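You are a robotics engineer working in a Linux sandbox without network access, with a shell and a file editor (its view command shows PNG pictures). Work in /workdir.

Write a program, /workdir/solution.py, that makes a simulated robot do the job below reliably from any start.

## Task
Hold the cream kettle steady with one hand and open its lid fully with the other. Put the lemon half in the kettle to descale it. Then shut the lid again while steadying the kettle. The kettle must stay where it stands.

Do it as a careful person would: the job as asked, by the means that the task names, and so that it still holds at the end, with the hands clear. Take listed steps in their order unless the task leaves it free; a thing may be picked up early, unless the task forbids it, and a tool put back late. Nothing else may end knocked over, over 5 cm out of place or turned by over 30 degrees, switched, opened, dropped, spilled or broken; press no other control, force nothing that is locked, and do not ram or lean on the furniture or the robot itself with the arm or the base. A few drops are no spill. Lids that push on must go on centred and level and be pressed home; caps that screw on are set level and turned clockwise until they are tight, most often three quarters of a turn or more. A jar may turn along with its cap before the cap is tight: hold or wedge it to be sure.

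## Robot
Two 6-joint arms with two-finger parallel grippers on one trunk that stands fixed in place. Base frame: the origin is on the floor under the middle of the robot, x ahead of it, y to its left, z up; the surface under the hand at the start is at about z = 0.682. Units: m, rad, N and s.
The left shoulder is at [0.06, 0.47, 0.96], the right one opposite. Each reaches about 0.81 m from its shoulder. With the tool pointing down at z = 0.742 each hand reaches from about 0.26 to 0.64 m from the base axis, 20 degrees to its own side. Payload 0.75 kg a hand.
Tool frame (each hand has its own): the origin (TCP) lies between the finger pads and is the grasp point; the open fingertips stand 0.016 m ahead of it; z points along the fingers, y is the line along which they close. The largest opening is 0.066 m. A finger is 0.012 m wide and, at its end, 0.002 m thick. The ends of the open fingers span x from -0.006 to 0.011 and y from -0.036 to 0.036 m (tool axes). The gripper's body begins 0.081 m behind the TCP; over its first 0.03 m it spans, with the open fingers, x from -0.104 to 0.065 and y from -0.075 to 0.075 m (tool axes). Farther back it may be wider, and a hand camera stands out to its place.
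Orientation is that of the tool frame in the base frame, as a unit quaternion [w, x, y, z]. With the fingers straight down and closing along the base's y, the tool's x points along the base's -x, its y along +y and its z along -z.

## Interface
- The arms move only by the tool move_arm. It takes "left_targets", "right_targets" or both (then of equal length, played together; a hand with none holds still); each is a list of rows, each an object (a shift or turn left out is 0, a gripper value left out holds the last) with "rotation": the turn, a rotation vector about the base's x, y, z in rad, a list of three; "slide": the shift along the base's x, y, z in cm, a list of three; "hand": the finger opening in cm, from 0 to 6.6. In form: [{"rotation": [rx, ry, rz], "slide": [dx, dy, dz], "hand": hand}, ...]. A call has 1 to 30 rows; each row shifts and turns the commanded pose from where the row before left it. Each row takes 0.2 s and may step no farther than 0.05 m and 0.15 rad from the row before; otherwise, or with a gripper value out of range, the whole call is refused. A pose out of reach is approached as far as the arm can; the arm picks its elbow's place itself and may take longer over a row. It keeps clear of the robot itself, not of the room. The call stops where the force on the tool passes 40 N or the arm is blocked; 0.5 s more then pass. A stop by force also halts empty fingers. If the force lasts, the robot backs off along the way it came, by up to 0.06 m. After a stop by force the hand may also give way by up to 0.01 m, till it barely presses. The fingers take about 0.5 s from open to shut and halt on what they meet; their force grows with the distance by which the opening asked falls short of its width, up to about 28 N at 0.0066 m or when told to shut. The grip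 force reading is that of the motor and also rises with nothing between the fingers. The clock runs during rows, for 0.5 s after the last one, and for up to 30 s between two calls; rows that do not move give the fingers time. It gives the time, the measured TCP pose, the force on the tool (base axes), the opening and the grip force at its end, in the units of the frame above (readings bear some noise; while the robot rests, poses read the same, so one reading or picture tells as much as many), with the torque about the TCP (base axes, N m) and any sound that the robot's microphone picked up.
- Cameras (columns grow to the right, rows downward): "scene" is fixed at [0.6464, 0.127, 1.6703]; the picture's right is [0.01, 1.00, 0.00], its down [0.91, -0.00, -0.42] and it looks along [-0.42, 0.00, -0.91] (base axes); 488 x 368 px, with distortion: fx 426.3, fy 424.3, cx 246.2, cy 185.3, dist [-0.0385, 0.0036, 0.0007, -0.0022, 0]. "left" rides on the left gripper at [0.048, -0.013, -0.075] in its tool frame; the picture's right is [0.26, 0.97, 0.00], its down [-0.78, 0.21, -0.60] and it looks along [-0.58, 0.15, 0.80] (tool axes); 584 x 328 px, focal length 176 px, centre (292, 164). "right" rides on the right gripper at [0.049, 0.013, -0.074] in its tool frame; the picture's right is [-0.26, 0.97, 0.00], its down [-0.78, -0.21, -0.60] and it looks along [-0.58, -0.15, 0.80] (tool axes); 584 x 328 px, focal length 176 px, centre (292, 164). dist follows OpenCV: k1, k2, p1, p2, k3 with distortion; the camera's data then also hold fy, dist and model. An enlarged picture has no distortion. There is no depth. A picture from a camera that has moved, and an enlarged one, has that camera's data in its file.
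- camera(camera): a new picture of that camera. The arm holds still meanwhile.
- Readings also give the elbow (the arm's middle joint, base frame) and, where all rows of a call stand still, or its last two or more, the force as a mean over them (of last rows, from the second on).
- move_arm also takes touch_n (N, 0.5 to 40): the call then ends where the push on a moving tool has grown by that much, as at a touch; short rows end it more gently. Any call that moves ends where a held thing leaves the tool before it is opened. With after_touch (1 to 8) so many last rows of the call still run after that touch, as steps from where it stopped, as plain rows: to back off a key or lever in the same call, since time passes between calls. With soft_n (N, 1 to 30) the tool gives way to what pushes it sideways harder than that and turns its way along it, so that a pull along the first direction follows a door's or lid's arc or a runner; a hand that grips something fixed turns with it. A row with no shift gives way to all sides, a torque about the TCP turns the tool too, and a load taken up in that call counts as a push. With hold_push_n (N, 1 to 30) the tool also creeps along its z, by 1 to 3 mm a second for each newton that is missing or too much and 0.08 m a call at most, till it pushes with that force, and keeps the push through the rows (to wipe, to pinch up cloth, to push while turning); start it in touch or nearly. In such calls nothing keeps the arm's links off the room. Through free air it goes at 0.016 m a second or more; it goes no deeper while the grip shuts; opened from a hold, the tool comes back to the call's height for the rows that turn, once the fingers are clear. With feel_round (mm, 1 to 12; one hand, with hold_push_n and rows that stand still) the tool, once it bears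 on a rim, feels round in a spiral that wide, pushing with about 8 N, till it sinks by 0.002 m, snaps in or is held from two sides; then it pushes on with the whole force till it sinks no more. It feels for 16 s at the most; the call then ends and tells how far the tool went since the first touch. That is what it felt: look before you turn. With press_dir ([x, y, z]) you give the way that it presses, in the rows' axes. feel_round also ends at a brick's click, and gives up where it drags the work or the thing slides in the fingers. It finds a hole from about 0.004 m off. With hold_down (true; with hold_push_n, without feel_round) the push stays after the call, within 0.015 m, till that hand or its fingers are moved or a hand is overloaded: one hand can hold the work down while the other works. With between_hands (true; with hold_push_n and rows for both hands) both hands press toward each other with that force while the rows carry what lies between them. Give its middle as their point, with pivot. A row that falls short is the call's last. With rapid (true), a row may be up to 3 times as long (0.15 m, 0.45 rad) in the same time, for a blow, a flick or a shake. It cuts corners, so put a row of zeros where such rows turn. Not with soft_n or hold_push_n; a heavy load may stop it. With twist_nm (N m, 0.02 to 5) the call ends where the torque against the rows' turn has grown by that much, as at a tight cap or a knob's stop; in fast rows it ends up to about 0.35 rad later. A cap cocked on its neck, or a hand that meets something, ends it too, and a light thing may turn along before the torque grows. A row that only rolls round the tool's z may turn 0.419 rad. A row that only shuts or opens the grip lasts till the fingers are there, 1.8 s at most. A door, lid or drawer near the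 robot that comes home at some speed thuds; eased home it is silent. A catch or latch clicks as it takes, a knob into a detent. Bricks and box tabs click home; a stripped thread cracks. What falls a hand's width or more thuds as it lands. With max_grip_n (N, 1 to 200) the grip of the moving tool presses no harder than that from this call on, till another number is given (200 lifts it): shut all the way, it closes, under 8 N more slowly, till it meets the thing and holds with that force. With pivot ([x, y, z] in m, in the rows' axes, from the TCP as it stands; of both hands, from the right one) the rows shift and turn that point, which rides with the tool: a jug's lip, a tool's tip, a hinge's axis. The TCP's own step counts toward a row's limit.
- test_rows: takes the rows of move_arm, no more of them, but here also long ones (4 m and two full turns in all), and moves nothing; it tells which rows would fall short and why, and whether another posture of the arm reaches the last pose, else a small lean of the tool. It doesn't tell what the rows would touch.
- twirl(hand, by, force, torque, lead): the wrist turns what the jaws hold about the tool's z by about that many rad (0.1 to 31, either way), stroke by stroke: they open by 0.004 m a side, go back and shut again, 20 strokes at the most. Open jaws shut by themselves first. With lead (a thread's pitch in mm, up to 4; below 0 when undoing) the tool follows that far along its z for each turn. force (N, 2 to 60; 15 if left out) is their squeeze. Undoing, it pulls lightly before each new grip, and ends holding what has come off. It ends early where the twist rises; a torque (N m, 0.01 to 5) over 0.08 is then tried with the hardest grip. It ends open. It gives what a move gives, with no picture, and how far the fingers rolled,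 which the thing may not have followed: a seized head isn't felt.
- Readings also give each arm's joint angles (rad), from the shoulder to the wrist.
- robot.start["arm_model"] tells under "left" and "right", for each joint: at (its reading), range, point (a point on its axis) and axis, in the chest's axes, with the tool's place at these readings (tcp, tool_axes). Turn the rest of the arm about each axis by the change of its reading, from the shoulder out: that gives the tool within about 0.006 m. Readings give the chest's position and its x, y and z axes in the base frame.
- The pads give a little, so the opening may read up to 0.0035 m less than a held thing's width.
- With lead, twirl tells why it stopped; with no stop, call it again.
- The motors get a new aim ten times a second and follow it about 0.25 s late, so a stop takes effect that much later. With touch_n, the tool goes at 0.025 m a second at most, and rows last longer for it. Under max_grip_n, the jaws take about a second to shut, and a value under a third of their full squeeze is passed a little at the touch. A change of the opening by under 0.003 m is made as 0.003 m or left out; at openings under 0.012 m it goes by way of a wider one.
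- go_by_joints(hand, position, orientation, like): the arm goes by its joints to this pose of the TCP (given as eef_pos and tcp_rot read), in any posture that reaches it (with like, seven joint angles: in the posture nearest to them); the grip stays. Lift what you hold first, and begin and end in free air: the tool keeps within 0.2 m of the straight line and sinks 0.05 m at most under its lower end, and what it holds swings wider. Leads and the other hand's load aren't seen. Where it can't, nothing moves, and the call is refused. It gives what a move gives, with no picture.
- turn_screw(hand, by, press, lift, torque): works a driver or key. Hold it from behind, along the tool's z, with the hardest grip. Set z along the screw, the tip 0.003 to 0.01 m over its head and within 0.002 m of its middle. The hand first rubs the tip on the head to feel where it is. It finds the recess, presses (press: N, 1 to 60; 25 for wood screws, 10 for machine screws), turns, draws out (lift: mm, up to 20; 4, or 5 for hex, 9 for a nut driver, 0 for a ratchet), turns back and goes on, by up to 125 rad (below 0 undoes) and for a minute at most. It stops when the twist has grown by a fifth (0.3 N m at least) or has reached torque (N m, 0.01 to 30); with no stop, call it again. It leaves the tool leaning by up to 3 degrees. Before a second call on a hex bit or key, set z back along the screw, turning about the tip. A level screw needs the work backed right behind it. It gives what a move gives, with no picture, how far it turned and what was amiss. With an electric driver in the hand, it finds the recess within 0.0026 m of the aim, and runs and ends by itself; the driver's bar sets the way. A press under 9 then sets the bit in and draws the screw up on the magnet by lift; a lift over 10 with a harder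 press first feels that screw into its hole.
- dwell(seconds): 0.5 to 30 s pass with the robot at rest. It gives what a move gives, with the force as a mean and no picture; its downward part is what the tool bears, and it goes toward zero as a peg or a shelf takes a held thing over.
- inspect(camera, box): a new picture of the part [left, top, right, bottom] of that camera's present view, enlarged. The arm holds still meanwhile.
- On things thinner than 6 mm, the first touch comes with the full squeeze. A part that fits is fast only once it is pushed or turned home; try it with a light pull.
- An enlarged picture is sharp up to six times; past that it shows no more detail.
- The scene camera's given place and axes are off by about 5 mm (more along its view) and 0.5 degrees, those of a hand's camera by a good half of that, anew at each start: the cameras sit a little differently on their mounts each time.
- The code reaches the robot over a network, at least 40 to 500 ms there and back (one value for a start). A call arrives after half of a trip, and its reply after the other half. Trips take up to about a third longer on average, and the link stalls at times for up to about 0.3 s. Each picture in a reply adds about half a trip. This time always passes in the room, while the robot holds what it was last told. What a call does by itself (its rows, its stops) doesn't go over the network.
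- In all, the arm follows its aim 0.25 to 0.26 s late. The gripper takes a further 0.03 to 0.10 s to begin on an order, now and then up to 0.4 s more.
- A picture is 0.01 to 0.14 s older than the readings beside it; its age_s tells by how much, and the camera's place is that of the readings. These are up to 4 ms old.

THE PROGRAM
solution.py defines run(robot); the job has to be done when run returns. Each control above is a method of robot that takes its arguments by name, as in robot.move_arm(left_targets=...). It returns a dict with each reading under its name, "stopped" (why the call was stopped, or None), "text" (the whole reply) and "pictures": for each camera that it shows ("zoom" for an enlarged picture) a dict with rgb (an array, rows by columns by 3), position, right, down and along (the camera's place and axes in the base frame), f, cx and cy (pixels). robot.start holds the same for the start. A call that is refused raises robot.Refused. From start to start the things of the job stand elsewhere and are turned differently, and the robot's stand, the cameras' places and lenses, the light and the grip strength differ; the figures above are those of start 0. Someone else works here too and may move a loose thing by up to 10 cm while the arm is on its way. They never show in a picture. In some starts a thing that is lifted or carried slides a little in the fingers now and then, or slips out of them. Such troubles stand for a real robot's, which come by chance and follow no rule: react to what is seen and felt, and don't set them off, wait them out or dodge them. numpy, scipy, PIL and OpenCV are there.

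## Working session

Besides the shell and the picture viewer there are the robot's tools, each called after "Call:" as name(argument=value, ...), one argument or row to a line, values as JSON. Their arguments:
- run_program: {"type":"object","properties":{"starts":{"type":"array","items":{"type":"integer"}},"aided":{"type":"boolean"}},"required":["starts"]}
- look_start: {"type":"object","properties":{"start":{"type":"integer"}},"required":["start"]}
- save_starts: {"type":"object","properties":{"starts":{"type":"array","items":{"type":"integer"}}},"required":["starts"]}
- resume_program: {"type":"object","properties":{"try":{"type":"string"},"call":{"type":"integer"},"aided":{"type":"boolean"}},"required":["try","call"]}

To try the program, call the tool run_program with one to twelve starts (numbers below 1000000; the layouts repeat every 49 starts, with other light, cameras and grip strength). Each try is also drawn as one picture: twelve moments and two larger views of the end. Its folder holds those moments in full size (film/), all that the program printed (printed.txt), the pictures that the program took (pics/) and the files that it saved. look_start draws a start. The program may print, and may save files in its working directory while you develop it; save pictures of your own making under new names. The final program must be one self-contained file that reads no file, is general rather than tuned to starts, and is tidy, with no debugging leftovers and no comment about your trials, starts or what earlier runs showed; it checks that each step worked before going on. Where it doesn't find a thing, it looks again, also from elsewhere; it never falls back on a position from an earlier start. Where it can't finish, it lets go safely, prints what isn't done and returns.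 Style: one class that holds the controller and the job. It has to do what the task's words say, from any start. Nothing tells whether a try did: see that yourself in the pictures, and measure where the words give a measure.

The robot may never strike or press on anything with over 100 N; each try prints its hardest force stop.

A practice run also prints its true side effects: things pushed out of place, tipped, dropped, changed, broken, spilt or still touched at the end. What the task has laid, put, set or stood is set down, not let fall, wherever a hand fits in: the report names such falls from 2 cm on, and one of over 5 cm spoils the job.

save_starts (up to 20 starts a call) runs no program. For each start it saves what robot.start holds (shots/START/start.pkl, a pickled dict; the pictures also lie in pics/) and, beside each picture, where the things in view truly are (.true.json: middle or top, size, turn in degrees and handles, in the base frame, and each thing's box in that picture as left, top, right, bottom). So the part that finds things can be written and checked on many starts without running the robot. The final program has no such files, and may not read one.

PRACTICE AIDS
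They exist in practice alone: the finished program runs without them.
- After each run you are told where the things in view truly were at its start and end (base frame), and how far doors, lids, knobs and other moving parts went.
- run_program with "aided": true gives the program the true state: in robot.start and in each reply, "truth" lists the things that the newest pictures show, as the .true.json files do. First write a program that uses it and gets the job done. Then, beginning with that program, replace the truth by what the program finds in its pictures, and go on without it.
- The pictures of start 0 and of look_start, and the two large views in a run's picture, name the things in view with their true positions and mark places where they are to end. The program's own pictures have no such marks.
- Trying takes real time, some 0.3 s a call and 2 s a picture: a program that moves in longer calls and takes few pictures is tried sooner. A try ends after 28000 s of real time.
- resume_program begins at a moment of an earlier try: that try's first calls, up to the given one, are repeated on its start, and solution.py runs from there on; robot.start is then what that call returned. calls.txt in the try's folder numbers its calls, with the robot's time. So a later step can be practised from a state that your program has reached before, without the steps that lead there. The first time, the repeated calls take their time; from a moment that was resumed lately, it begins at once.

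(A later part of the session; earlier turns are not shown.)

```bash
cd /workdir; cat solution.py; cat dev/list.py; python3 dev/list.py
```

```text
import sys; sys.path.insert(0,'/workdir/dev')
from lib import *
KN=np.array([-.0129,0,.2235]);PV=np.array([.0615,0,.199])
def snd(b): return [l for l in b.last['text'].split('\n') if not l.startswith(('left','right','chest','time','stopped'))]
def best(h,p,R): return min(ik(h,p,R),key=lambda q:abs(q[4])+abs(q[6])*.5)
def run(robot):
    b=Bot(robot);A,yaw=ktruth(robot.start['truth']);K=Rz(yaw)
    b.joints('right',[0.3,-0.35,1.1],frame([0.3,.3,-1],[-1,0,0]))
    h='left';z=K@unit([-1,-.35,-.9]);R=frame(z,[0,0,-1]);H=np.array([.119,0,.16])
    b.joints(h,A+K@H-z*.1+[0,0,.1],R);goto(b,h,A+K@H-z*.08,R)
    K1,A1=see(b,h,K,A);goto(b,h,A1+K1@H-z*.04,R);K1,A1=see(b,h,K1,A1);goto(b,h,A1+K1@H+z*.004,R)
    b.rows(h,[{'hand':0}]*3);b.show(h,'held');print(lidnow(b))
    h='right';z=K@unit([1,-.4,-.9]);R=frame(z,[0,0,-1])
    b.joints(h,A+K@KN-z*.09,R)
    K1,A1=see(b,h,K,A);R=K1@K.T@R;z=R[:,2];goto(b,h,A1+K1@KN-z*.04,R);K1,A1=see(b,h,K1,A1);goto(b,h,A1+K1@KN-z*.004,R);b.show(h,'at knob')
    b.rows(h,[{'hand':0}]*3);b.show(h,'held');c=A1+K1@PV;ax=K1[:,1];p=A1+K1@KN-z*.004
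    for a in (8,5,5):
        arc(b,h,c,ax,np.radians(a),2,turn=0,pt=p);p=c+Rot.from_rotvec(ax*np.radians(a)).apply(p-c);n=lidnow(b);print(a,b.last[h+'_ft_force'],n,snd(b))
        if n[0]>4: break
    b.rows(h,[{'hand':6.6}]*3);b.rows(h,[{'slide':list(map(float,-z*3))}]*2);print(lidnow(b))
    z=K@unit([1,-.3,-.6]);R=frame(z,np.cross([0,0,1],z));s=-np.sign(R[2,1]);tip=np.array([0,s*.034,.014])
    S=np.array([-.066,0,.197])
    b.joints(h,A+K@S-R@tip-z*.06,R,like=best(h,A+K@S-R@tip,R));K1,A1=see(b,h,K,A,.05);R=K1@K.T@R
    goto(b,h,A1+K1@(S+[-.01,0,.02])-R@tip,R);K1,A1=see(b,h,K1,A1,.05)
    def tp(t):
        p,R2=b.pose(h);print(t,np.round(K1.T@(p+R2@tip-A1)*1000).astype(int).tolist(),b.last[h+'_ft_force'],lidnow(b),snd(b))
    goto(b,h,A1+K1@(S+[0,0,.008])-R@tip,R);tp('above');b.shot(h)
    sl=lambda v,n=1:b.rows(h,[{'slide':list(map(float,K1@np.array(v)/n))}]*n)
    for i in range(3): sl([0,0,-.5]);tp('down')
    b.shot(h)
    for i in range(5): sl([.7,0,0]);tp('in')
    b.shot(h);b.shot('left')
    sl([.5,0,1.5],2);tp('up')
    p,R2=b.pose(h);T=p+R2@tip;c=A1+K1@PV;ax=K1[:,1]
    for a in (15,15,15,15,8,5,5,5):
        arc(b,h,c,ax,np.radians(a),3,turn=0,pt=T);T=c+Rot.from_rotvec(ax*np.radians(a)).apply(T-c);tp(a)
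    b.shot(h);sl([-6,0,0],3);tp('back');b.shot(h);b.shot('left')
    b.around('scene',b.shot('scene'),A+np.array([[x,y,z] for x in(-.13,.13) for y in(-.13,.13) for z in(.1,.3)]))
    b.save()
import json,pickle,glob,numpy as np
for s in range(49):
    th={}
    for c in ['left','right','scene']:
        for t in json.load(open(f'shots/{s}/pics/000_{c}.true.json'))['things']:
            th.setdefault(t['name'],t)
    st=pickle.load(open(f'shots/{s}/start.pkl','rb'))
    k=th.get('kettle');l=th.get('kettle lid');m=th.get('lemon half');sw=th.get('kettle switch')
    print(s,'K',k['centre'],k['size'],k['yaw'],k['foot_top_z'],'H',k['handles'],'| L',l and (l['centre'],l['handles'],l['pivot'],l['shut_open']),'| M',m and (m['centre'],m['size'],m['tilt']),[n for n in th if n not in('kettle','kettle lid','lemon half','kettle switch')])
print()
for s in range(49):
    st=pickle.load(open(f'shots/{s}/start.pkl','rb'))
    p=st['pictures']['scene']
    print(s,st['left_eef_pos'],st['right_eef_pos'],st['chest position'],p['position'],p['along'],p['f'],p['rgb'].shape, st['pictures']['left']['f'],st['pictures']['left']['rgb'].shape, st['arm_model']['left']['point'][1])
0 K [0.421, 0.137, 0.78] [0.219, 0.156, 0.196] -147.0 [0.682, 0.878] H [[0.342, 0.086, 0.795]] | L ([0.444, 0.152, 0.881], [[0.458, 0.161, 0.904]], [0.395, 0.121, 0.881], [0.0, 82.0]) | M ([0.467, -0.033, 0.695], [0.053, 0.053, 0.026], 0) ['lid']
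1 K [0.472, 0.083, 0.78] [0.219, 0.156, 0.196] 3.0 [0.682, 0.878] H [[0.566, 0.088, 0.795]] | L ([0.444, 0.083, 0.881], [[0.428, 0.081, 0.904]], [0.502, 0.085, 0.881], [0.0, 82.0]) | M ([0.399, -0.261, 0.695], [0.053, 0.053, 0.026], 0) ['lid']
2 K [0.574, 0.085, 0.78] [0.219, 0.156, 0.196] -18.0 [0.682, 0.878] H [[0.663, 0.055, 0.795]] | L ([0.547, 0.094, 0.881], [[0.532, 0.099, 0.904]], [0.602, 0.075, 0.881], [0.0, 82.0]) | M ([0.385, -0.252, 0.695], [0.053, 0.053, 0.026], 0) ['lid']
3 K [0.537, 0.105, 0.78] [0.219, 0.156, 0.196] 16.0 [0.682, 0.878] H [[0.627, 0.131, 0.795]] | L ([0.51, 0.097, 0.881], [[0.495, 0.092, 0.904]], [0.566, 0.113, 0.881], [0.0, 82.0]) | M ([0.299, -0.18, 0.695], [0.053, 0.053, 0.026], 0) ['lid', 'apricot jam jar']
4 K [0.434, 0.16, 0.78] [0.219, 0.156, 0.196] -53.0 [0.682, 0.878] H [[0.49, 0.085, 0.795]] | L ([0.418, 0.182, 0.881], [[0.407, 0.195, 0.904]], [0.452, 0.136, 0.881], [0.0, 82.0]) | M ([0.419, -0.055, 0.695], [0.053, 0.053, 0.026], 0) ['lid', 'apricot jam jar']
5 K [0.476, 0.042, 0.78] [0.219, 0.156, 0.196] 84.0 [0.682, 0.878] H [[0.485, 0.135, 0.795]] | L ([0.473, 0.014, 0.881], [[0.472, -0.002, 0.904]], [0.479, 0.072, 0.881], [0.0, 82.0]) | M ([0.551, -0.177, 0.695], [0.053, 0.053, 0.026], 0) []
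6 K [0.47, 0.189, 0.78] [0.219, 0.156, 0.196] -89.0 [0.682, 0.878] H [[0.471, 0.096, 0.795]] | L ([0.471, 0.217, 0.881], [[0.47, 0.234, 0.904]], [0.471, 0.159, 0.881], [0.0, 82.0]) | M ([0.428, -0.087, 0.695], [0.053, 0.053, 0.026], 0) ['lid']
7 K [0.372, 0.121, 0.78] [0.219, 0.156, 0.196] 173.0 [0.682, 0.878] H [[0.279, 0.133, 0.795]] | L ([0.4, 0.117, 0.881], [[0.416, 0.115, 0.904]], [0.342, 0.125, 0.881], [0.0, 82.0]) | M ([0.343, -0.124, 0.695], [0.053, 0.053, 0.026], 0) ['lid', 'apricot jam jar']
8 K [0.379, 0.125, 0.78] [0.219, 0.156, 0.196] 22.0 [0.682, 0.878] H [[0.466, 0.161, 0.795]] | L ([0.353, 0.115, 0.881], [[0.338, 0.108, 0.904]], [0.407, 0.136, 0.881], [0.0, 82.0]) | M ([0.437, -0.062, 0.695], [0.053, 0.053, 0.026], 0) ['lid']
9 K [0.555, 0.128, 0.78] [0.219, 0.156, 0.196] -77.0 [0.682, 0.878] H [[0.577, 0.037, 0.795]] | L ([0.549, 0.156, 0.881], [[0.545, 0.171, 0.904]], [0.562, 0.099, 0.881], [0.0, 82.0]) | M ([0.445, -0.123, 0.695], [0.053, 0.053, 0.026], 0) ['lid', 'apricot jam jar']
10 K [0.371, 0.148, 0.78] [0.219, 0.156, 0.196] 98.0 [0.682, 0.878] H [[0.357, 0.241, 0.795]] | L ([0.374, 0.12, 0.881], [[0.377, 0.104, 0.904]], [0.366, 0.178, 0.881], [0.0, 82.0]) | M ([0.47, -0.086, 0.695], [0.053, 0.053, 0.026], 0) ['lid', 'apricot jam jar']
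11 K [0.448, 0.099, 0.78] [0.219, 0.156, 0.196] 1.0 [0.682, 0.878] H [[0.542, 0.101, 0.795]] | L ([0.42, 0.099, 0.881], [[0.404, 0.098, 0.904]], [0.479, 0.1, 0.881], [0.0, 82.0]) | M ([0.485, -0.162, 0.695], [0.053, 0.053, 0.026], 0) ['lid', 'apricot jam jar']
12 K [0.507, 0.018, 0.78] [0.219, 0.156, 0.196] 178.0 [0.682, 0.878] H [[0.413, 0.021, 0.795]] | L ([0.535, 0.017, 0.881], [[0.551, 0.017, 0.904]], [0.477, 0.019, 0.881], [0.0, 82.0]) | M ([0.533, -0.156, 0.695], [0.053, 0.053, 0.026], 0) ['lid', 'apricot jam jar']
13 K [0.464, 0.057, 0.78] [0.219, 0.156, 0.196] 7.0 [0.682, 0.878] H [[0.557, 0.068, 0.795]] | L ([0.436, 0.054, 0.881], [[0.42, 0.051, 0.904]], [0.494, 0.06, 0.881], [0.0, 82.0]) | M ([0.533, -0.138, 0.695], [0.053, 0.053, 0.026], 0) ['lid', 'apricot jam jar']
14 K [0.394, 0.049, 0.78] [0.219, 0.156, 0.196] -4.0 [0.682, 0.878] H [[0.488, 0.042, 0.795]] | L ([0.366, 0.051, 0.881], [[0.35, 0.052, 0.904]], [0.424, 0.046, 0.881], [0.0, 82.0]) | M ([0.469, -0.186, 0.695], [0.053, 0.053, 0.026], 0) ['lid']
15 K [0.413, 0.096, 0.78] [0.219, 0.156, 0.196] -124.0 [0.682, 0.878] H [[0.361, 0.018, 0.795]] | L ([0.43, 0.119, 0.881], [[0.438, 0.133, 0.904]], [0.397, 0.071, 0.881], [0.0, 82.0]) | M ([0.443, -0.097, 0.695], [0.053, 0.053, 0.026], 0) ['lid', 'apricot jam jar']
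16 K [0.529, 0.102, 0.78] [0.219, 0.156, 0.196] 80.0 [0.682, 0.878] H [[0.545, 0.194, 0.795]] | L ([0.524, 0.074, 0.881], [[0.522, 0.058, 0.904]], [0.534, 0.131, 0.881], [0.0, 82.0]) | M ([0.326, -0.051, 0.695], [0.053, 0.053, 0.026], 0) ['lid']
17 K [0.462, 0.099, 0.78] [0.219, 0.156, 0.196] -29.0 [0.682, 0.878] H [[0.544, 0.053, 0.795]] | L ([0.438, 0.113, 0.881], [[0.424, 0.12, 0.904]], [0.489, 0.084, 0.881], [0.0, 82.0]) | M ([0.454, -0.133, 0.695], [0.053, 0.053, 0.026], 0) ['lid']
18 K [0.477, 0.126, 0.78] [0.219, 0.156, 0.196] -155.0 [0.682, 0.878] H [[0.393, 0.086, 0.795]] | L ([0.503, 0.137, 0.881], [[0.518, 0.144, 0.904]], [0.45, 0.113, 0.881], [0.0, 82.0]) | M ([0.359, -0.145, 0.695], [0.053, 0.053, 0.026], 0) ['lid', 'apricot jam jar']
19 K [0.478, -0.073, 0.78] [0.219, 0.156, 0.196] -95.0 [0.682, 0.878] H [[0.469, -0.166, 0.795]] | L ([0.481, -0.045, 0.881], [[0.482, -0.029, 0.904]], [0.475, -0.103, 0.881], [0.0, 82.0]) | M ([0.368, -0.248, 0.695], [0.053, 0.053, 0.026], 0) ['lid', 'apricot jam jar']
20 K [0.473, 0.142, 0.78] [0.219, 0.156, 0.196] -5.0 [0.682, 0.878] H [[0.567, 0.135, 0.795]] | L ([0.445, 0.145, 0.881], [[0.429, 0.146, 0.904]], [0.503, 0.14, 0.881], [0.0, 82.0]) | M ([0.502, -0.17, 0.695], [0.053, 0.053, 0.026], 0) []
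21 K [0.473, 0.147, 0.78] [0.219, 0.156, 0.196] -163.0 [0.682, 0.878] H [[0.383, 0.12, 0.795]] | L ([0.5, 0.154, 0.881], [[0.515, 0.16, 0.904]], [0.444, 0.138, 0.881], [0.0, 82.0]) | M ([0.515, -0.043, 0.695], [0.053, 0.053, 0.026], 0) ['lid']
22 K [0.407, 0.149, 0.78] [0.219, 0.156, 0.196] -154.0 [0.682, 0.878] H [[0.322, 0.109, 0.795]] | L ([0.432, 0.161, 0.881], [[0.447, 0.168, 0.904]], [0.38, 0.136, 0.881], [0.0, 82.0]) | M ([0.518, -0.035, 0.695], [0.053, 0.053, 0.026], 0) ['lid', 'apricot jam jar', 'strawberry jam jar', 'slice of bread', 'toaster lever']
23 K [0.36, 0.164, 0.78] [0.219, 0.156, 0.196] 75.0 [0.682, 0.878] H [[0.385, 0.255, 0.795]] | L ([0.352, 0.137, 0.881], [[0.349, 0.122, 0.904]], [0.368, 0.193, 0.881], [0.0, 82.0]) | M ([0.463, -0.109, 0.695], [0.053, 0.053, 0.026], 0) ['lid', 'apricot jam jar', 'strawberry jam jar']
24 K [0.37, 0.089, 0.78] [0.219, 0.156, 0.196] 173.0 [0.682, 0.878] H [[0.277, 0.101, 0.795]] | L ([0.398, 0.085, 0.881], [[0.414, 0.083, 0.904]], [0.34, 0.093, 0.881], [0.0, 82.0]) | M ([0.424, -0.142, 0.695], [0.053, 0.053, 0.026], 0) ['lid', 'apricot jam jar', 'slice of bread', 'strawberry jam jar']
25 K [0.511, 0.131, 0.78] [0.219, 0.156, 0.196] -13.0 [0.682, 0.878] H [[0.602, 0.111, 0.795]] | L ([0.483, 0.138, 0.881], [[0.467, 0.141, 0.904]], [0.54, 0.124, 0.881], [0.0, 82.0]) | M ([0.308, -0.088, 0.695], [0.053, 0.053, 0.026], 0) ['lid', 'apricot jam jar', 'strawberry jam jar', 'slice of bread', 'toaster browning dial']
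26 K [0.406, 0.117, 0.78] [0.219, 0.156, 0.196] -88.0 [0.682, 0.878] H [[0.41, 0.024, 0.795]] | L ([0.406, 0.146, 0.881], [[0.404, 0.162, 0.904]], [0.408, 0.087, 0.881], [0.0, 82.0]) | M ([0.379, -0.057, 0.695], [0.053, 0.053, 0.026], 0) ['lid', 'apricot jam jar']
27 K [0.485, 0.163, 0.78] [0.219, 0.156, 0.196] -48.0 [0.682, 0.878] H [[0.547, 0.093, 0.795]] | L ([0.467, 0.184, 0.881], [[0.455, 0.196, 0.904]], [0.505, 0.14, 0.881], [0.0, 82.0]) | M ([0.438, -0.142, 0.695], [0.053, 0.053, 0.026], 0) ['lid']
28 K [0.429, 0.047, 0.78] [0.219, 0.156, 0.196] -44.0 [0.682, 0.878] H [[0.497, -0.017, 0.795]] | L ([0.409, 0.067, 0.881], [[0.397, 0.078, 0.904]], [0.451, 0.027, 0.881], [0.0, 82.0]) | M ([0.472, -0.25, 0.695], [0.053, 0.053, 0.026], 0) ['lid', 'apricot jam jar']
29 K [0.476, 0.038, 0.78] [0.219, 0.156, 0.196] -93.0 [0.682, 0.878] H [[0.471, -0.056, 0.795]] | L ([0.477, 0.066, 0.881], [[0.478, 0.082, 0.904]], [0.474, 0.008, 0.881], [0.0, 82.0]) | M ([0.326, -0.073, 0.695], [0.053, 0.053, 0.026], 0) ['lid', 'apricot jam jar']
30 K [0.35, 0.117, 0.78] [0.219, 0.156, 0.196] 97.0 [0.682, 0.878] H [[0.338, 0.21, 0.795]] | L ([0.353, 0.089, 0.881], [[0.356, 0.073, 0.904]], [0.346, 0.147, 0.881], [0.0, 82.0]) | M ([0.341, -0.104, 0.695], [0.053, 0.053, 0.026], 0) ['lid', 'apricot jam jar']
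31 K [0.447, 0.096, 0.78] [0.219, 0.156, 0.196] -67.0 [0.682, 0.878] H [[0.483, 0.01, 0.795]] | L ([0.437, 0.122, 0.881], [[0.43, 0.137, 0.904]], [0.459, 0.068, 0.881], [0.0, 82.0]) | M ([0.389, -0.102, 0.695], [0.053, 0.053, 0.026], 0) ['lid', 'apricot jam jar']
32 K [0.47, 0.117, 0.78] [0.219, 0.156, 0.196] 15.0 [0.682, 0.878] H [[0.561, 0.141, 0.795]] | L ([0.443, 0.11, 0.881], [[0.428, 0.106, 0.904]], [0.499, 0.125, 0.881], [0.0, 82.0]) | M ([0.29, -0.032, 0.695], [0.053, 0.053, 0.026], 0) ['lid', 'apricot jam jar']
33 K [0.485, -0.004, 0.78] [0.219, 0.156, 0.196] -2.0 [0.682, 0.878] H [[0.579, -0.007, 0.795]] | L ([0.457, -0.003, 0.881], [[0.441, -0.003, 0.904]], [0.515, -0.005, 0.881], [0.0, 82.0]) | M ([0.304, -0.171, 0.695], [0.053, 0.053, 0.026], 0) ['lid']
34 K [0.486, 0.186, 0.78] [0.219, 0.156, 0.196] -90.0 [0.682, 0.878] H [[0.486, 0.092, 0.795]] | L ([0.487, 0.214, 0.881], [[0.486, 0.23, 0.904]], [0.486, 0.155, 0.881], [0.0, 82.0]) | M ([0.329, -0.149, 0.695], [0.053, 0.053, 0.026], 0) ['lid']
35 K [0.576, 0.109, 0.78] [0.219, 0.156, 0.196] -4.0 [0.682, 0.878] H [[0.67, 0.102, 0.795]] | L ([0.548, 0.111, 0.881], [[0.532, 0.112, 0.904]], [0.606, 0.106, 0.881], [0.0, 82.0]) | M ([0.401, -0.022, 0.695], [0.053, 0.053, 0.026], 0) ['lid', 'apricot jam jar']
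36 K [0.423, 0.164, 0.78] [0.219, 0.156, 0.196] 152.0 [0.682, 0.878] H [[0.341, 0.208, 0.795]] | L ([0.448, 0.15, 0.881], [[0.462, 0.143, 0.904]], [0.397, 0.178, 0.881], [0.0, 82.0]) | M ([0.5, -0.066, 0.695], [0.053, 0.053, 0.026], 0) ['lid', 'apricot jam jar', 'strawberry jam jar', 'slice of bread', 'toaster lever', 'wire hen ornament']
37 K [0.507, 0.138, 0.78] [0.219, 0.156, 0.196] -97.0 [0.682, 0.878] H [[0.495, 0.045, 0.795]] | L ([0.511, 0.165, 0.881], [[0.513, 0.182, 0.904]], [0.503, 0.108, 0.881], [0.0, 82.0]) | M ([0.408, -0.131, 0.695], [0.053, 0.053, 0.026], 0) ['lid', 'apricot jam jar']
38 K [0.472, 0.138, 0.78] [0.219, 0.156, 0.196] 101.0 [0.682, 0.878] H [[0.455, 0.23, 0.795]] | L ([0.477, 0.11, 0.881], [[0.48, 0.094, 0.904]], [0.467, 0.167, 0.881], [0.0, 82.0]) | M ([0.56, -0.095, 0.695], [0.053, 0.053, 0.026], 0) ['lid', 'apricot jam jar']
39 K [0.424, 0.139, 0.78] [0.219, 0.156, 0.196] 5.0 [0.682, 0.878] H [[0.518, 0.146, 0.795]] | L ([0.396, 0.137, 0.881], [[0.38, 0.135, 0.904]], [0.454, 0.141, 0.881], [0.0, 82.0]) | M ([0.372, 0.005, 0.695], [0.053, 0.053, 0.026], 0) ['lid']
40 K [0.425, 0.071, 0.78] [0.219, 0.156, 0.196] -97.0 [0.682, 0.878] H [[0.414, -0.022, 0.795]] | L ([0.429, 0.099, 0.881], [[0.43, 0.115, 0.904]], [0.422, 0.041, 0.881], [0.0, 82.0]) | M ([0.519, -0.125, 0.695], [0.053, 0.053, 0.026], 0) ['lid']
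41 K [0.468, 0.047, 0.78] [0.219, 0.156, 0.196] 106.0 [0.682, 0.878] H [[0.442, 0.137, 0.795]] | L ([0.476, 0.02, 0.881], [[0.481, 0.005, 0.904]], [0.46, 0.076, 0.881], [0.0, 82.0]) | M ([0.456, -0.174, 0.695], [0.053, 0.053, 0.026], 0) ['lid', 'apricot jam jar']
42 K [0.464, 0.13, 0.78] [0.219, 0.156, 0.196] -76.0 [0.682, 0.878] H [[0.487, 0.039, 0.795]] | L ([0.457, 0.157, 0.881], [[0.453, 0.172, 0.904]], [0.471, 0.1, 0.881], [0.0, 82.0]) | M ([0.372, -0.137, 0.695], [0.053, 0.053, 0.026], 0) ['lid', 'apricot jam jar', 'slice of bread', 'toaster browning dial', 'strawberry jam jar', 'toaster lever', 'bread tray']
43 K [0.492, 0.109, 0.78] [0.219, 0.156, 0.196] 98.0 [0.682, 0.878] H [[0.479, 0.202, 0.795]] | L ([0.495, 0.081, 0.881], [[0.498, 0.065, 0.904]], [0.487, 0.139, 0.881], [0.0, 82.0]) | M ([0.436, -0.136, 0.695], [0.053, 0.053, 0.026], 0) ['lid', 'apricot jam jar']
44 K [0.423, 0.128, 0.78] [0.219, 0.156, 0.196] -10.0 [0.682, 0.878] H [[0.515, 0.112, 0.795]] | L ([0.396, 0.133, 0.881], [[0.379, 0.135, 0.904]], [0.453, 0.123, 0.881], [0.0, 82.0]) | M ([0.432, -0.034, 0.695], [0.053, 0.053, 0.026], 0) []
45 K [0.461, 0.065, 0.78] [0.219, 0.156, 0.196] 22.0 [0.682, 0.878] H [[0.548, 0.099, 0.795]] | L ([0.435, 0.055, 0.881], [[0.42, 0.048, 0.904]], [0.489, 0.076, 0.881], [0.0, 82.0]) | M ([0.384, -0.177, 0.695], [0.053, 0.053, 0.026], 0) ['lid']
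46 K [0.38, 0.042, 0.78] [0.219, 0.156, 0.196] 25.0 [0.682, 0.878] H [[0.465, 0.083, 0.795]] | L ([0.355, 0.031, 0.881], [[0.34, 0.023, 0.904]], [0.408, 0.055, 0.881], [0.0, 82.0]) | M ([0.531, -0.148, 0.695], [0.053, 0.053, 0.026], 0) ['lid', 'apricot jam jar']
47 K [0.473, 0.112, 0.78] [0.219, 0.156, 0.196] -39.0 [0.682, 0.878] H [[0.546, 0.053, 0.795]] | L ([0.452, 0.13, 0.881], [[0.439, 0.14, 0.904]], [0.497, 0.093, 0.881], [0.0, 82.0]) | M ([0.46, -0.076, 0.695], [0.053, 0.053, 0.026], 0) ['lid']
48 K [0.436, 0.169, 0.78] [0.219, 0.156, 0.196] 139.0 [0.682, 0.878] H [[0.365, 0.23, 0.795]] | L ([0.457, 0.151, 0.881], [[0.47, 0.141, 0.904]], [0.413, 0.189, 0.881], [0.0, 82.0]) | M ([0.43, -0.104, 0.695], [0.053, 0.053, 0.026], 0) ['lid', 'apricot jam jar']

0 [0.3137, 0.277, 1.1196] [0.2874, -0.0398, 1.0627] [-0.0001, 0.0001, 0.9599] [0.6464 0.127  1.6703] [-0.419   0.0021 -0.908 ] 426.3 (368, 488, 3) 175.9 (328, 584, 3) [0.06, 0.47, 0.0]
1 [0.3078, 0.1752, 1.0895] [0.279, -0.0813, 1.0631] [-0.0, -0.0, 0.9598] [ 0.5073 -0.193   1.7225] [-0.1368  0.2416 -0.9607] 399.9 (368, 488, 3) 175.9 (328, 584, 3) [0.06, 0.47, 0.0]
2 [0.267, 0.113, 1.0643] [0.2773, -0.0843, 1.063] [0.0, 0.0002, 0.9602] [ 0.5493 -0.2907  1.7151] [-0.1141  0.3311 -0.9367] 434.7 (368, 488, 3) 175.9 (328, 584, 3) [0.06, 0.47, 0.0]
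3 [0.3189, 0.1552, 1.064] [0.2741, -0.0937, 1.0639] [-0.0002, -0.0, 0.96] [ 0.6597 -0.2206  1.7144] [-0.3069  0.3131 -0.8988] 475.2 (368, 488, 3) 175.9 (328, 584, 3) [0.06, 0.47, 0.0]
4 [0.3682, 0.3484, 1.1095] [0.29, -0.0048, 1.0621] [0.0, 0.0001, 0.9599] [0.4887 0.2437 1.7194] [-0.2018 -0.2273 -0.9527] 475.2 (368, 488, 3) 175.9 (328, 584, 3) [0.06, 0.47, 0.0]
5 [0.2703, 0.1054, 1.0637] [0.2728, -0.0981, 1.0638] [0.0001, -0.0001, 0.9599] [0.6472 0.0431 1.7134] [-0.3575 -0.1182 -0.9264] 475.2 (368, 488, 3) 175.9 (328, 584, 3) [0.06, 0.47, 0.0]
6 [0.3497, 0.313, 1.1271] [0.2903, -0.0084, 1.0617] [-0.0001, -0.0001, 0.96] [0.6271 0.2408 1.6775] [-0.3805 -0.142  -0.9138] 475.2 (368, 488, 3) 175.9 (328, 584, 3) [0.06, 0.47, 0.0]
7 [0.3094, 0.1725, 1.0641] [0.2843, -0.0564, 1.0623] [0.0001, -0.0001, 0.96] [ 0.332  -0.0302  1.7075] [-0.0511  0.0885 -0.9948] 475.2 (368, 488, 3) 175.9 (328, 584, 3) [0.06, 0.47, 0.0]
8 [0.2996, 0.1897, 1.1041] [0.2812, -0.0718, 1.0632] [-0.0001, 0.0003, 0.96] [ 0.2399 -0.0055  1.728 ] [ 0.0769  0.1401 -0.9872] 475.2 (368, 488, 3) 175.9 (328, 584, 3) [0.06, 0.47, 0.0]
9 [0.3333, 0.2525, 1.0649] [0.2862, -0.0492, 1.0628] [-0.0002, -0.0001, 0.9602] [0.5674 0.2939 1.6721] [-0.1675 -0.3145 -0.9344] 475.2 (368, 488, 3) 175.9 (328, 584, 3) [0.06, 0.47, 0.0]
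10 [0.3457, 0.2361, 1.0647] [0.2876, -0.0367, 1.063] [0.0, 0.0, 0.96] [0.0975 0.2672 1.7088] [ 0.2452 -0.2391 -0.9395] 475.2 (368, 488, 3) 175.9 (328, 584, 3) [0.06, 0.47, 0.0]
11 [0.3177, 0.1566, 1.0642] [0.2752, -0.0926, 1.0632] [0.0001, -0.0001, 0.9601] [ 0.4923 -0.1691  1.7188] [-0.1422  0.2472 -0.9585] 413.7 (368, 488, 3) 175.9 (328, 584, 3) [0.06, 0.47, 0.0]
12 [0.2735, 0.0975, 1.0641] [0.2637, -0.1209, 1.1057] [0.0002, -0.0002, 0.9601] [ 0.5676 -0.2083  1.6849] [-0.2194  0.2304 -0.948 ] 430.3 (368, 488, 3) 175.9 (328, 584, 3) [0.06, 0.47, 0.0]
13 [0.3146, 0.1625, 1.0641] [0.2743, -0.0942, 1.0627] [-0.0001, 0.0, 0.9601] [ 0.627  -0.1954  1.6863] [-0.2967  0.264  -0.9178] 388.0 (368, 488, 3) 175.9 (328, 584, 3) [0.06, 0.47, 0.0]
14 [0.2734, 0.0957, 1.1047] [0.2753, -0.0914, 1.0628] [-0.0001, 0.0001, 0.9599] [ 0.4276 -0.043   1.7504] [-0.2007  0.028  -0.9792] 454.5 (368, 488, 3) 175.9 (328, 584, 3) [0.06, 0.47, 0.0]
15 [0.3094, 0.173, 1.0871] [0.2859, -0.0508, 1.0626] [0.0001, 0.0001, 0.96] [0.6125 0.0319 1.681 ] [-0.3839  0.0405 -0.9225] 430.8 (368, 488, 3) 175.9 (328, 584, 3) [0.06, 0.47, 0.0]
16 [0.2875, 0.207, 1.1225] [0.2719, -0.1, 1.0634] [-0.0001, -0.0001, 0.9601] [ 0.494  -0.1126  1.7046] [-0.1213  0.2744 -0.954 ] 475.2 (368, 488, 3) 175.9 (328, 584, 3) [0.06, 0.47, 0.0]
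17 [0.3141, 0.1645, 1.0644] [0.2791, -0.0791, 1.0632] [-0.0, 0.0, 0.9601] [0.6834 0.0697 2.0373] [-0.2904 -0.0366 -0.9562] 475.2 (368, 488, 3) 175.9 (328, 584, 3) [0.06, 0.47, 0.0]
18 [0.3433, 0.2397, 1.0995] [0.2755, -0.0908, 1.0631] [-0.0001, -0.0001, 0.96] [0.6561 0.0591 1.6906] [-0.3604  0.0194 -0.9326] 430.2 (368, 488, 3) 175.9 (328, 584, 3) [0.06, 0.47, 0.0]
19 [0.2828, 0.0646, 1.0628] [0.3508, -0.2284, 1.0644] [-0.0002, 0.0, 0.96] [ 0.6198 -0.124   1.665 ] [-0.3503  0.0462 -0.9355] 447.2 (368, 488, 3) 175.9 (328, 584, 3) [0.06, 0.47, 0.0]
20 [0.292, 0.2006, 1.1449] [0.2796, -0.0786, 1.0892] [0.0001, 0.0, 0.9599] [ 0.465  -0.0614  1.7523] [-0.0705  0.1921 -0.9788] 373.2 (368, 488, 3) 175.9 (328, 584, 3) [0.06, 0.47, 0.0]
21 [0.3148, 0.2758, 1.1548] [0.2824, -0.0653, 1.0638] [-0.0001, -0.0004, 0.96] [0.6128 0.0986 1.7011] [-0.3128  0.0219 -0.9496] 440.5 (368, 488, 3) 175.9 (328, 584, 3) [0.06, 0.47, 0.0]
22 [0.406, 0.3691, 1.0642] [0.2849, -0.0554, 1.0629] [0.0, -0.0, 0.9601] [0.6612 0.2132 1.7191] [-0.4276 -0.0663 -0.9015] 451.6 (368, 488, 3) 175.9 (328, 584, 3) [0.06, 0.47, 0.0]
23 [0.3714, 0.3042, 1.0646] [0.2893, -0.0168, 1.0625] [-0.0001, 0.0001, 0.9599] [0.2552 0.0024 1.7758] [ 0.0521  0.137  -0.9892] 475.2 (368, 488, 3) 175.9 (328, 584, 3) [0.06, 0.47, 0.0]
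24 [0.3462, 0.2348, 1.0647] [0.2725, -0.0993, 1.0632] [-0.0001, 0.0003, 0.9601] [0.2911 0.09   1.7539] [-0.011  -0.0445 -0.9989] 475.2 (368, 488, 3) 175.9 (328, 584, 3) [0.06, 0.47, 0.0]
25 [0.4053, 0.2816, 1.0646] [0.2843, -0.057, 1.0625] [0.0001, 0.0001, 0.9598] [0.7219 0.081  1.6956] [-0.4036  0.0414 -0.914 ] 426.1 (368, 488, 3) 175.9 (328, 584, 3) [0.06, 0.47, 0.0]
26 [0.3536, 0.2234, 1.0642] [0.2859, -0.0516, 1.0959] [-0.0001, 0.0, 0.9598] [0.3866 0.0636 1.7019] [-0.1128  0.0561 -0.992 ] 475.2 (368, 488, 3) 175.9 (328, 584, 3) [0.06, 0.47, 0.0]
27 [0.2988, 0.1905, 1.1267] [0.2886, -0.031, 1.063] [0.0, 0.0, 0.9599] [0.555  0.1568 1.7225] [-0.226  -0.1089 -0.968 ] 475.2 (368, 488, 3) 175.9 (328, 584, 3) [0.06, 0.47, 0.0]
28 [0.3211, 0.1508, 1.0642] [0.2773, -0.0844, 1.0628] [0.0003, -0.0001, 0.9601] [ 0.2841 -0.0636  1.7639] [ 0.1016  0.0699 -0.9924] 475.2 (368, 488, 3) 175.9 (328, 584, 3) [0.06, 0.47, 0.0]
29 [0.3062, 0.178, 1.064] [0.2756, -0.0917, 1.0936] [0.0001, -0.0001, 0.9599] [0.4161 0.0933 1.6954] [-0.066  -0.1066 -0.9921] 475.2 (368, 488, 3) 175.9 (328, 584, 3) [0.06, 0.47, 0.0]
30 [0.3115, 0.1694, 1.0647] [0.2762, -0.0887, 1.0631] [0.0, -0.0, 0.96] [0.4675 0.1174 1.6956] [-0.3021 -0.1365 -0.9435] 475.2 (368, 488, 3) 175.9 (328, 584, 3) [0.06, 0.47, 0.0]
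31 [0.3088, 0.1745, 1.0639] [0.2863, -0.0461, 1.0624] [0.0001, -0.0001, 0.96] [0.5599 0.0085 1.6827] [-0.292   0.0747 -0.9535] 421.6 (368, 488, 3) 175.9 (328, 584, 3) [0.06, 0.47, 0.0]
32 [0.3507, 0.2286, 1.064] [0.2853, -0.0503, 1.0625] [0.0002, -0.0001, 0.9599] [0.5641 0.0317 1.6918] [-0.2679  0.0625 -0.9614] 418.6 (368, 488, 3) 175.9 (328, 584, 3) [0.06, 0.47, 0.0]
33 [0.2751, 0.0921, 1.0633] [0.3234, -0.1445, 1.064] [0.0002, 0.0, 0.9602] [ 0.4801 -0.0302  1.7016] [-0.1596 -0.0224 -0.9869] 461.1 (368, 488, 3) 175.9 (328, 584, 3) [0.06, 0.47, 0.0]
34 [0.2945, 0.2984, 1.1465] [0.29, -0.0146, 1.0625] [-0.0001, 0.0, 0.9601] [0.546  0.1637 1.7391] [-0.2367 -0.0425 -0.9707] 475.2 (368, 488, 3) 175.9 (328, 584, 3) [0.06, 0.47, 0.0]
35 [0.3506, 0.229, 1.0648] [0.2774, -0.0842, 1.0632] [-0.0, -0.0001, 0.9599] [0.5578 0.1936 1.6911] [-0.1676 -0.254  -0.9526] 475.2 (368, 488, 3) 175.9 (328, 584, 3) [0.06, 0.47, 0.0]
36 [0.4343, 0.3748, 1.0643] [0.2882, -0.0315, 1.0623] [0.0, -0.0, 0.96] [0.5987 0.1684 1.7436] [-0.3335 -0.1078 -0.9366] 475.2 (368, 488, 3) 175.9 (328, 584, 3) [0.06, 0.47, 0.0]
37 [0.358, 0.2171, 1.0647] [0.2856, -0.0498, 1.0632] [0.0, 0.0, 0.96] [0.6766 0.1646 1.6709] [-0.3804 -0.1474 -0.913 ] 475.2 (368, 488, 3) 175.9 (328, 584, 3) [0.06, 0.47, 0.0]
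38 [0.3419, 0.2412, 1.0646] [0.2751, -0.0935, 1.0629] [-0.0001, 0.0001, 0.96] [0.6273 0.1073 1.7319] [-0.3252 -0.0422 -0.9447] 475.2 (368, 488, 3) 175.9 (328, 584, 3) [0.06, 0.47, 0.0]
39 [0.3052, 0.2861, 1.137] [0.2846, -0.055, 1.0632] [0.0, 0.0, 0.9599] [0.0865 0.1671 1.6431] [ 0.3826 -0.0741 -0.9209] 475.2 (368, 488, 3) 175.9 (328, 584, 3) [0.06, 0.47, 0.0]
40 [0.313, 0.1666, 1.1153] [0.2726, -0.0989, 1.0633] [0.0001, 0.0001, 0.9599] [0.183  0.0665 1.7299] [ 0.2074 -0.0258 -0.9779] 475.2 (368, 488, 3) 175.9 (328, 584, 3) [0.06, 0.47, 0.0]
41 [0.319, 0.1538, 1.0638] [0.2729, -0.0979, 1.0997] [-0.0, -0.0001, 0.96] [ 0.6493 -0.0411  1.679 ] [-0.3808  0.0593 -0.9228] 438.1 (368, 488, 3) 175.9 (328, 584, 3) [0.06, 0.47, 0.0]
42 [0.4251, 0.3386, 1.0644] [0.2866, -0.0444, 1.0624] [0.0001, 0.0, 0.9599] [0.4717 0.141  1.745 ] [-0.16   -0.1107 -0.9809] 475.2 (368, 488, 3) 175.9 (328, 584, 3) [0.06, 0.47, 0.0]
43 [0.3124, 0.1672, 1.0639] [0.2774, -0.0859, 1.0915] [-0.0002, 0.0001, 0.9601] [ 0.6182 -0.2041  1.6524] [-0.3068  0.3105 -0.8997] 427.4 (368, 488, 3) 175.9 (328, 584, 3) [0.06, 0.47, 0.0]
44 [0.2879, 0.2071, 1.1478] [0.2881, -0.0349, 1.0627] [-0.0, -0.0001, 0.96] [0.6237 0.06   1.649 ] [-0.4211  0.0248 -0.9067] 403.7 (368, 488, 3) 175.9 (328, 584, 3) [0.06, 0.47, 0.0]
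45 [0.2714, 0.1011, 1.0634] [0.2782, -0.0817, 1.0635] [0.0001, -0.0001, 0.96] [ 0.4572 -0.0402  1.7078] [-0.1361  0.0938 -0.9863] 446.8 (368, 488, 3) 175.9 (328, 584, 3) [0.06, 0.47, 0.0]
46 [0.2671, 0.113, 1.0638] [0.2724, -0.0992, 1.0637] [-0.0001, 0.0003, 0.9599] [ 0.4617 -0.0486  1.7698] [-0.1779  0.0733 -0.9813] 393.2 (368, 488, 3) 175.9 (328, 584, 3) [0.06, 0.47, 0.0]
47 [0.3001, 0.189, 1.1068] [0.2862, -0.0467, 1.0631] [-0.0002, 0.0002, 0.96] [0.5519 0.0911 1.698 ] [-0.2551 -0.0237 -0.9666] 431.9 (368, 488, 3) 175.9 (328, 584, 3) [0.06, 0.47, 0.0]
48 [0.3499, 0.23, 1.0638] [0.2886, -0.0274, 1.0629] [0.0, -0.0002, 0.9599] [ 0.6025 -0.0576  1.6931] [-0.3081  0.2083 -0.9283] 433.2 (368, 488, 3) 175.9 (328, 584, 3) [0.06, 0.47, 0.0]
```

View /workdir/start0/pics/000_scene.png

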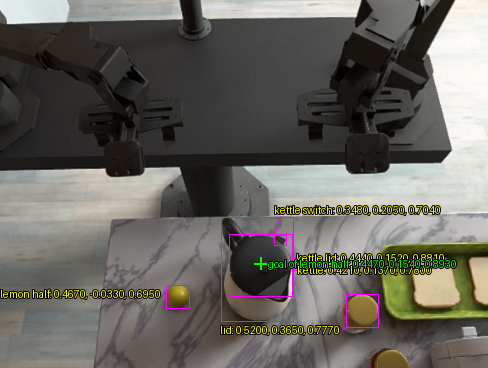

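```bash
cd /workdir; ls runs/010_start30 runs/010_start30/film runs/010_start30/pics; cat runs/010_start30/printed.txt; cat dev/ov.py dev/mont.py; python3 -c "
import pickle;print(pickle.load(open('dev/shape.pkl','rb')))"; cat shots/0/pics/000_scene.true.json | head -c 2500
```

```text
runs/010_start30:
calls.txt
film
film.png
fit01.png
fit02.png
fit04.png
fit05.png
fit10.png
fit11.png
log.pkl
pics
printed.txt
solution.py

runs/010_start30/film:
00_0s.png
01_14s.png
02_24s.png
03_28s.png
04_34s.png
05_37s.png
06_39s.png
07_42s.png
08_45s.png
09_49s.png
10_52s.png
11_53s.png

runs/010_start30/pics:
000_left.json
000_left.png
000_right.json
000_right.png
000_scene.json
000_scene.png
007_left.json
007_left.png
011_left.json
011_left.png
017_scene.json
017_scene.png
019_right.json
019_right.png
023_right.json
023_right.png
030_scene.json
030_scene.png
032_scene.json
032_scene.png
034_scene.json
034_scene.png
037_scene.json
037_scene.png
039_right.json
039_right.png
042_right.json
042_right.png
045_scene.json
045_scene.png
046_right.json
046_right.png
048_scene.json
048_scene.png
050_scene.json
050_scene.png
052_scene.json
052_scene.png
053_right.json
053_right.png
055_scene.json
055_scene.png
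057_scene.json
057_scene.png
059_scene.json
059_scene.png
061_scene.json
061_scene.png
063_scene.json
063_scene.png
064_right.json
064_right.png
065_left.json
065_left.png
067_scene.json
067_scene.png
069_scene.json
069_scene.png
071_scene.json
071_scene.png
073_scene.json
073_scene.png
075_scene.json
075_scene.png
077_scene.json
077_scene.png
079_scene.json
079_scene.png
081_scene.json
081_scene.png
083_scene.json
083_scene.png
084_right.json
084_right.png
086_scene.json
086_scene.png
087_right.json
087_right.png
088_left.json
088_left.png
089_scene.json
089_scene.png
090_zoom.json
090_zoom.png
see left 0.5 [-0.7 -0.2  2.2] [ 4.4 11.   2.6]
see left 0.57 [ 0.5 -0.1  0.1] [-1.9  1.3 -1.1]
held left [0.3476, 0.2124, 0.8422] F [-0.8, 3.0, 5.2] T [0.18, 0.19, -0.26] gap 0.0228 28.0 stop None
(-0.0, ([0.351, 0.118, 0.78], 97.0, 0))
see right 0.49 [-0.1  2.2 -1.4] [-7.3  3.8 -3.1]
see right 0.45 [-0.6 -0.6  1.1] [ 2.  -1.1  1.3]
at knob right [0.3492, 0.0738, 0.9053] F [-9.8, -12.9, 3.6] T [0.08, -0.23, -0.16] gap 0.066 0.1 stop None
held right [0.3518, 0.073, 0.9061] F [-4.0, -8.4, 5.2] T [-0.04, 0.15, 0.11] gap 0.0223 28.3 stop None
8 [-10.7, -19.8, -2.1] (0.1, ([0.35, 0.117, 0.78], 96.0, 0)) []
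5 [-13.5, -24.8, -3.4] (0.1, ([0.351, 0.118, 0.78], 97.0, 0)) []
5 [-13.5, -28.6, -5.2] (0.2, ([0.351, 0.119, 0.781], 97.0, 1)) []
(-0.0, ([0.35, 0.118, 0.78], 96.0, 0))
see right 0.5 [1.6 2.1 0.5] [-5.9  3.6  8.9]
see right 0.46 [ 0.2 -0.3  0.8] [-0.5 -0.7 -6.3]
above [-67, 0, 205] [-8.8, -12.9, 3.6] (-0.0, ([0.35, 0.118, 0.78], 96.0, 0)) []
down [-65, -1, 202] [-4.4, -8.5, 4.0] (-0.0, ([0.35, 0.118, 0.78], 96.0, 0)) []
down [-65, -2, 198] [-4.0, -6.4, 4.7] (-0.0, ([0.35, 0.118, 0.78], 96.0, 0)) []
down [-64, -3, 197] [-5.8, -7.4, 8.2] (-0.0, ([0.35, 0.118, 0.78], 96.0, 0)) []
in [-60, -4, 197] [-9.0, -15.7, 7.2] (-0.0, ([0.35, 0.118, 0.78], 96.0, 0)) []
in [-58, -6, 198] [-14.4, -29.3, 11.4] (-0.0, ([0.351, 0.118, 0.78], 97.0, 0)) []
in [-54, -12, 201] [-13.1, -33.7, 14.0] (-0.0, ([0.353, 0.121, 0.781], 98.0, 2)) []
STOPPED stopped in row 1 (right hand): the force on the tool passed its limit at 40 N (the readings are from after the stop); the commanded pose is now the measured one
in [-51, -17, 203] [3.1, 2.2, 1.3] (-0.0, ([0.355, 0.122, 0.782], 99.0, 3)) ['stops so far: 1, the hardest at 40 N']
in [-51, -17, 203] [-9.9, -20.6, 2.3] (-0.0, ([0.355, 0.122, 0.782], 99.0, 3)) ['stops so far: 1, the hardest at 40 N']
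up [-44, -14, 208] [-3.1, -7.0, -3.9] (-0.0, ([0.351, 0.12, 0.78], 97.0, 0)) ['stops so far: 1, the hardest at 40 N']
15 [-37, -14, 224] [1.3, -1.1, -8.2] (-0.0, ([0.351, 0.12, 0.78], 97.0, 0)) ['stops so far: 1, the hardest at 40 N']
15 [-24, -16, 247] [-0.3, -1.6, -9.8] (-0.0, ([0.351, 0.12, 0.78], 97.0, 0)) ['stops so far: 1, the hardest at 40 N']
15 [-5, -17, 277] [-6.1, -7.5, -5.0] (-0.0, ([0.351, 0.12, 0.78], 97.0, 0)) ['stops so far: 1, the hardest at 40 N']
15 [19, -17, 308] [-11.1, -17.1, -1.8] (-0.0, ([0.351, 0.12, 0.78], 97.0, 0)) ['stops so far: 1, the hardest at 40 N']
8 [34, -17, 311] [-12.9, -18.4, -2.9] (-0.0, ([0.351, 0.12, 0.78], 97.0, 0)) ['stops so far: 1, the hardest at 40 N']
5 [42, -17, 315] [-12.1, -19.1, -2.1] (-0.0, ([0.351, 0.12, 0.78], 97.0, 0)) ['stops so far: 1, the hardest at 40 N']
5 [51, -18, 316] [-12.8, -20.2, -3.5] (-0.0, ([0.351, 0.12, 0.78], 97.0, 0)) ['stops so far: 1, the hardest at 40 N']
5 [61, -18, 315] [-13.3, -21.9, -3.4] (-0.0, ([0.351, 0.12, 0.78], 97.0, 0)) ['stops so far: 1, the hardest at 40 N']
back [7, -17, 297] [14.5, 19.4, -0.1] (-0.0, ([0.351, 0.12, 0.78], 97.0, 0)) ['stops so far: 1, the hardest at 40 N']
import sys; sys.path.insert(0,'/workdir/dev')
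from lib import *
import cv2
from mont import mont
log=pickle.load(open(sys.argv[1]+'/log.pkl','rb'))
idx=list(map(int,sys.argv[3:])) or range(len(log))
ims=[]
for i in idx:
    e=log[i];im=e['pic']['rgb'][:,:,::-1].copy()
    im=(255*(im/255.)**0.7).astype(np.uint8)
    try:
        for t in e['truth']:
            if t['name'] in('kettle','kettle lid','lemon half'):
                for p in t.get('handles',[])+([t['pivot']] if 'pivot' in t else [])+([t['centre']] if t['name']=='lemon half' else []):
                    u=proj(e['pic'],np.array(p))[0]; cv2.drawMarker(im,(int(u[0]),int(u[1])),(0,0,255),0,8)
    except Exception as x: print(x)
    cv2.putText(im,f"{i} {e['cam']} {e['tag'] or ''}",(3,12),0,0.45,(0,255,255),1);ims.append(im)
cv2.imwrite('/workdir/dev/m1.png',mont(ims,int(sys.argv[2])))
import sys,cv2,numpy as np
def mont(ims,cols):
    h=max(i.shape[0] for i in ims);w=max(i.shape[1] for i in ims)
    rows=(len(ims)+cols-1)//cols
    o=np.zeros((rows*h,cols*w,3),np.uint8)
    for k,i in enumerate(ims):
        o[k//cols*h:k//cols*h+i.shape[0],k%cols*w:k%cols*w+i.shape[1]]=i
    return o
if __name__=='__main__':
    out=sys.argv[1];cols=int(sys.argv[2])
    ims=[]
    for f in sys.argv[3:]:
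        i=cv2.imread(f);cv2.putText(i,f[-32:],(3,12),0,0.45,(0,255,255),1);ims.append(i)
    cv2.imwrite(out,mont(ims,cols))
{'b0': np.float64(0.07754143622429976), 'b1': np.float64(0.07692657348360107), 'b2': np.float64(0.06644529004390576), 'b3': np.float64(0.059775012600684005), 'zf': np.float64(0.013380436074285228), 'lr': np.float64(0.05841823948404279), 'lz': 0.199, 'lt': np.float64(0.20414845905017248), 'cut': -0.047, 'kr': np.float64(0.01182383242052679), 'kz': np.float64(0.22352149211789044), 'kh': 0.004, 'ku': np.float64(-0.012918454343877462), 'hr': np.float64(0.010758776155178087), 'h0z': np.float64(0.1758064120392007), 'h1u': np.float64(0.10480973105610442), 'h1z': np.float64(0.17808618369750678), 'h2u': np.float64(0.11817825766242558), 'h2z': np.float64(0.16467563373680447), 'h3u': np.float64(0.12198732764394987), 'h3z': np.float64(0.1412312417357245), 'h4u': np.float64(0.12507190741320443), 'h4z': np.float64(0.08964561837095429), 'h5u': np.float64(0.1211442335046973), 'h5z': np.float64(0.05753437794226852), 'h6u': np.float64(0.10147256582961826), 'h6z': np.float64(0.04406234569649081), 'h7z': np.float64(0.03942076413844231), 'rr': np.float64(0.05760939817018099), 'rz': 0.1915, 'sp': np.float64(0.020897366836505962), 'sw': np.float64(0.30274975552656624), 'se': np.float64(1.9001917248532603)}
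{"time_s": 0.0, "things": [{"name": "kettle", "centre": [0.421, 0.137, 0.78], "size": [0.219, 0.156, 0.196], "yaw": -147.0, "tilt": 0, "foot_top_z": [0.682, 0.878], "handles": [[0.342, 0.086, 0.795]], "box": [221, 217, 293, 321]}, {"name": "kettle lid", "centre": [0.444, 0.152, 0.881], "handles": [[0.458, 0.161, 0.904]], "moves": "turns", "axis": [0.54, -0.84, 0.0], "pivot": [0.395, 0.121, 0.881], "now": -0.0, "shut_open": [0.0, 82.0], "box": [229, 234, 292, 296]}, {"name": "lemon half", "centre": [0.467, -0.033, 0.695], "size": [0.053, 0.053, 0.026], "yaw": 85.0, "tilt": 0, "foot_top_z": [0.682, 0.708], "box": [166, 285, 189, 308]}, {"name": "lid", "centre": [0.52, 0.365, 0.777], "size": [0.063, 0.062, 0.012], "yaw": -81.0, "tilt": 0, "foot_top_z": [0.771, 0.783], "box": [346, 294, 378, 327]}, {"name": "kettle switch", "centre": [0.348, 0.205, 0.704], "handles": [[0.343, 0.207, 0.708]], "moves": "turns", "axis": [-0.46, -0.89, 0.0], "pivot": [0.383, 0.187, 0.704], "now": -0.0, "shut_open": [0.0, 14.0], "box": [274, 235, 286, 245]}]}
```

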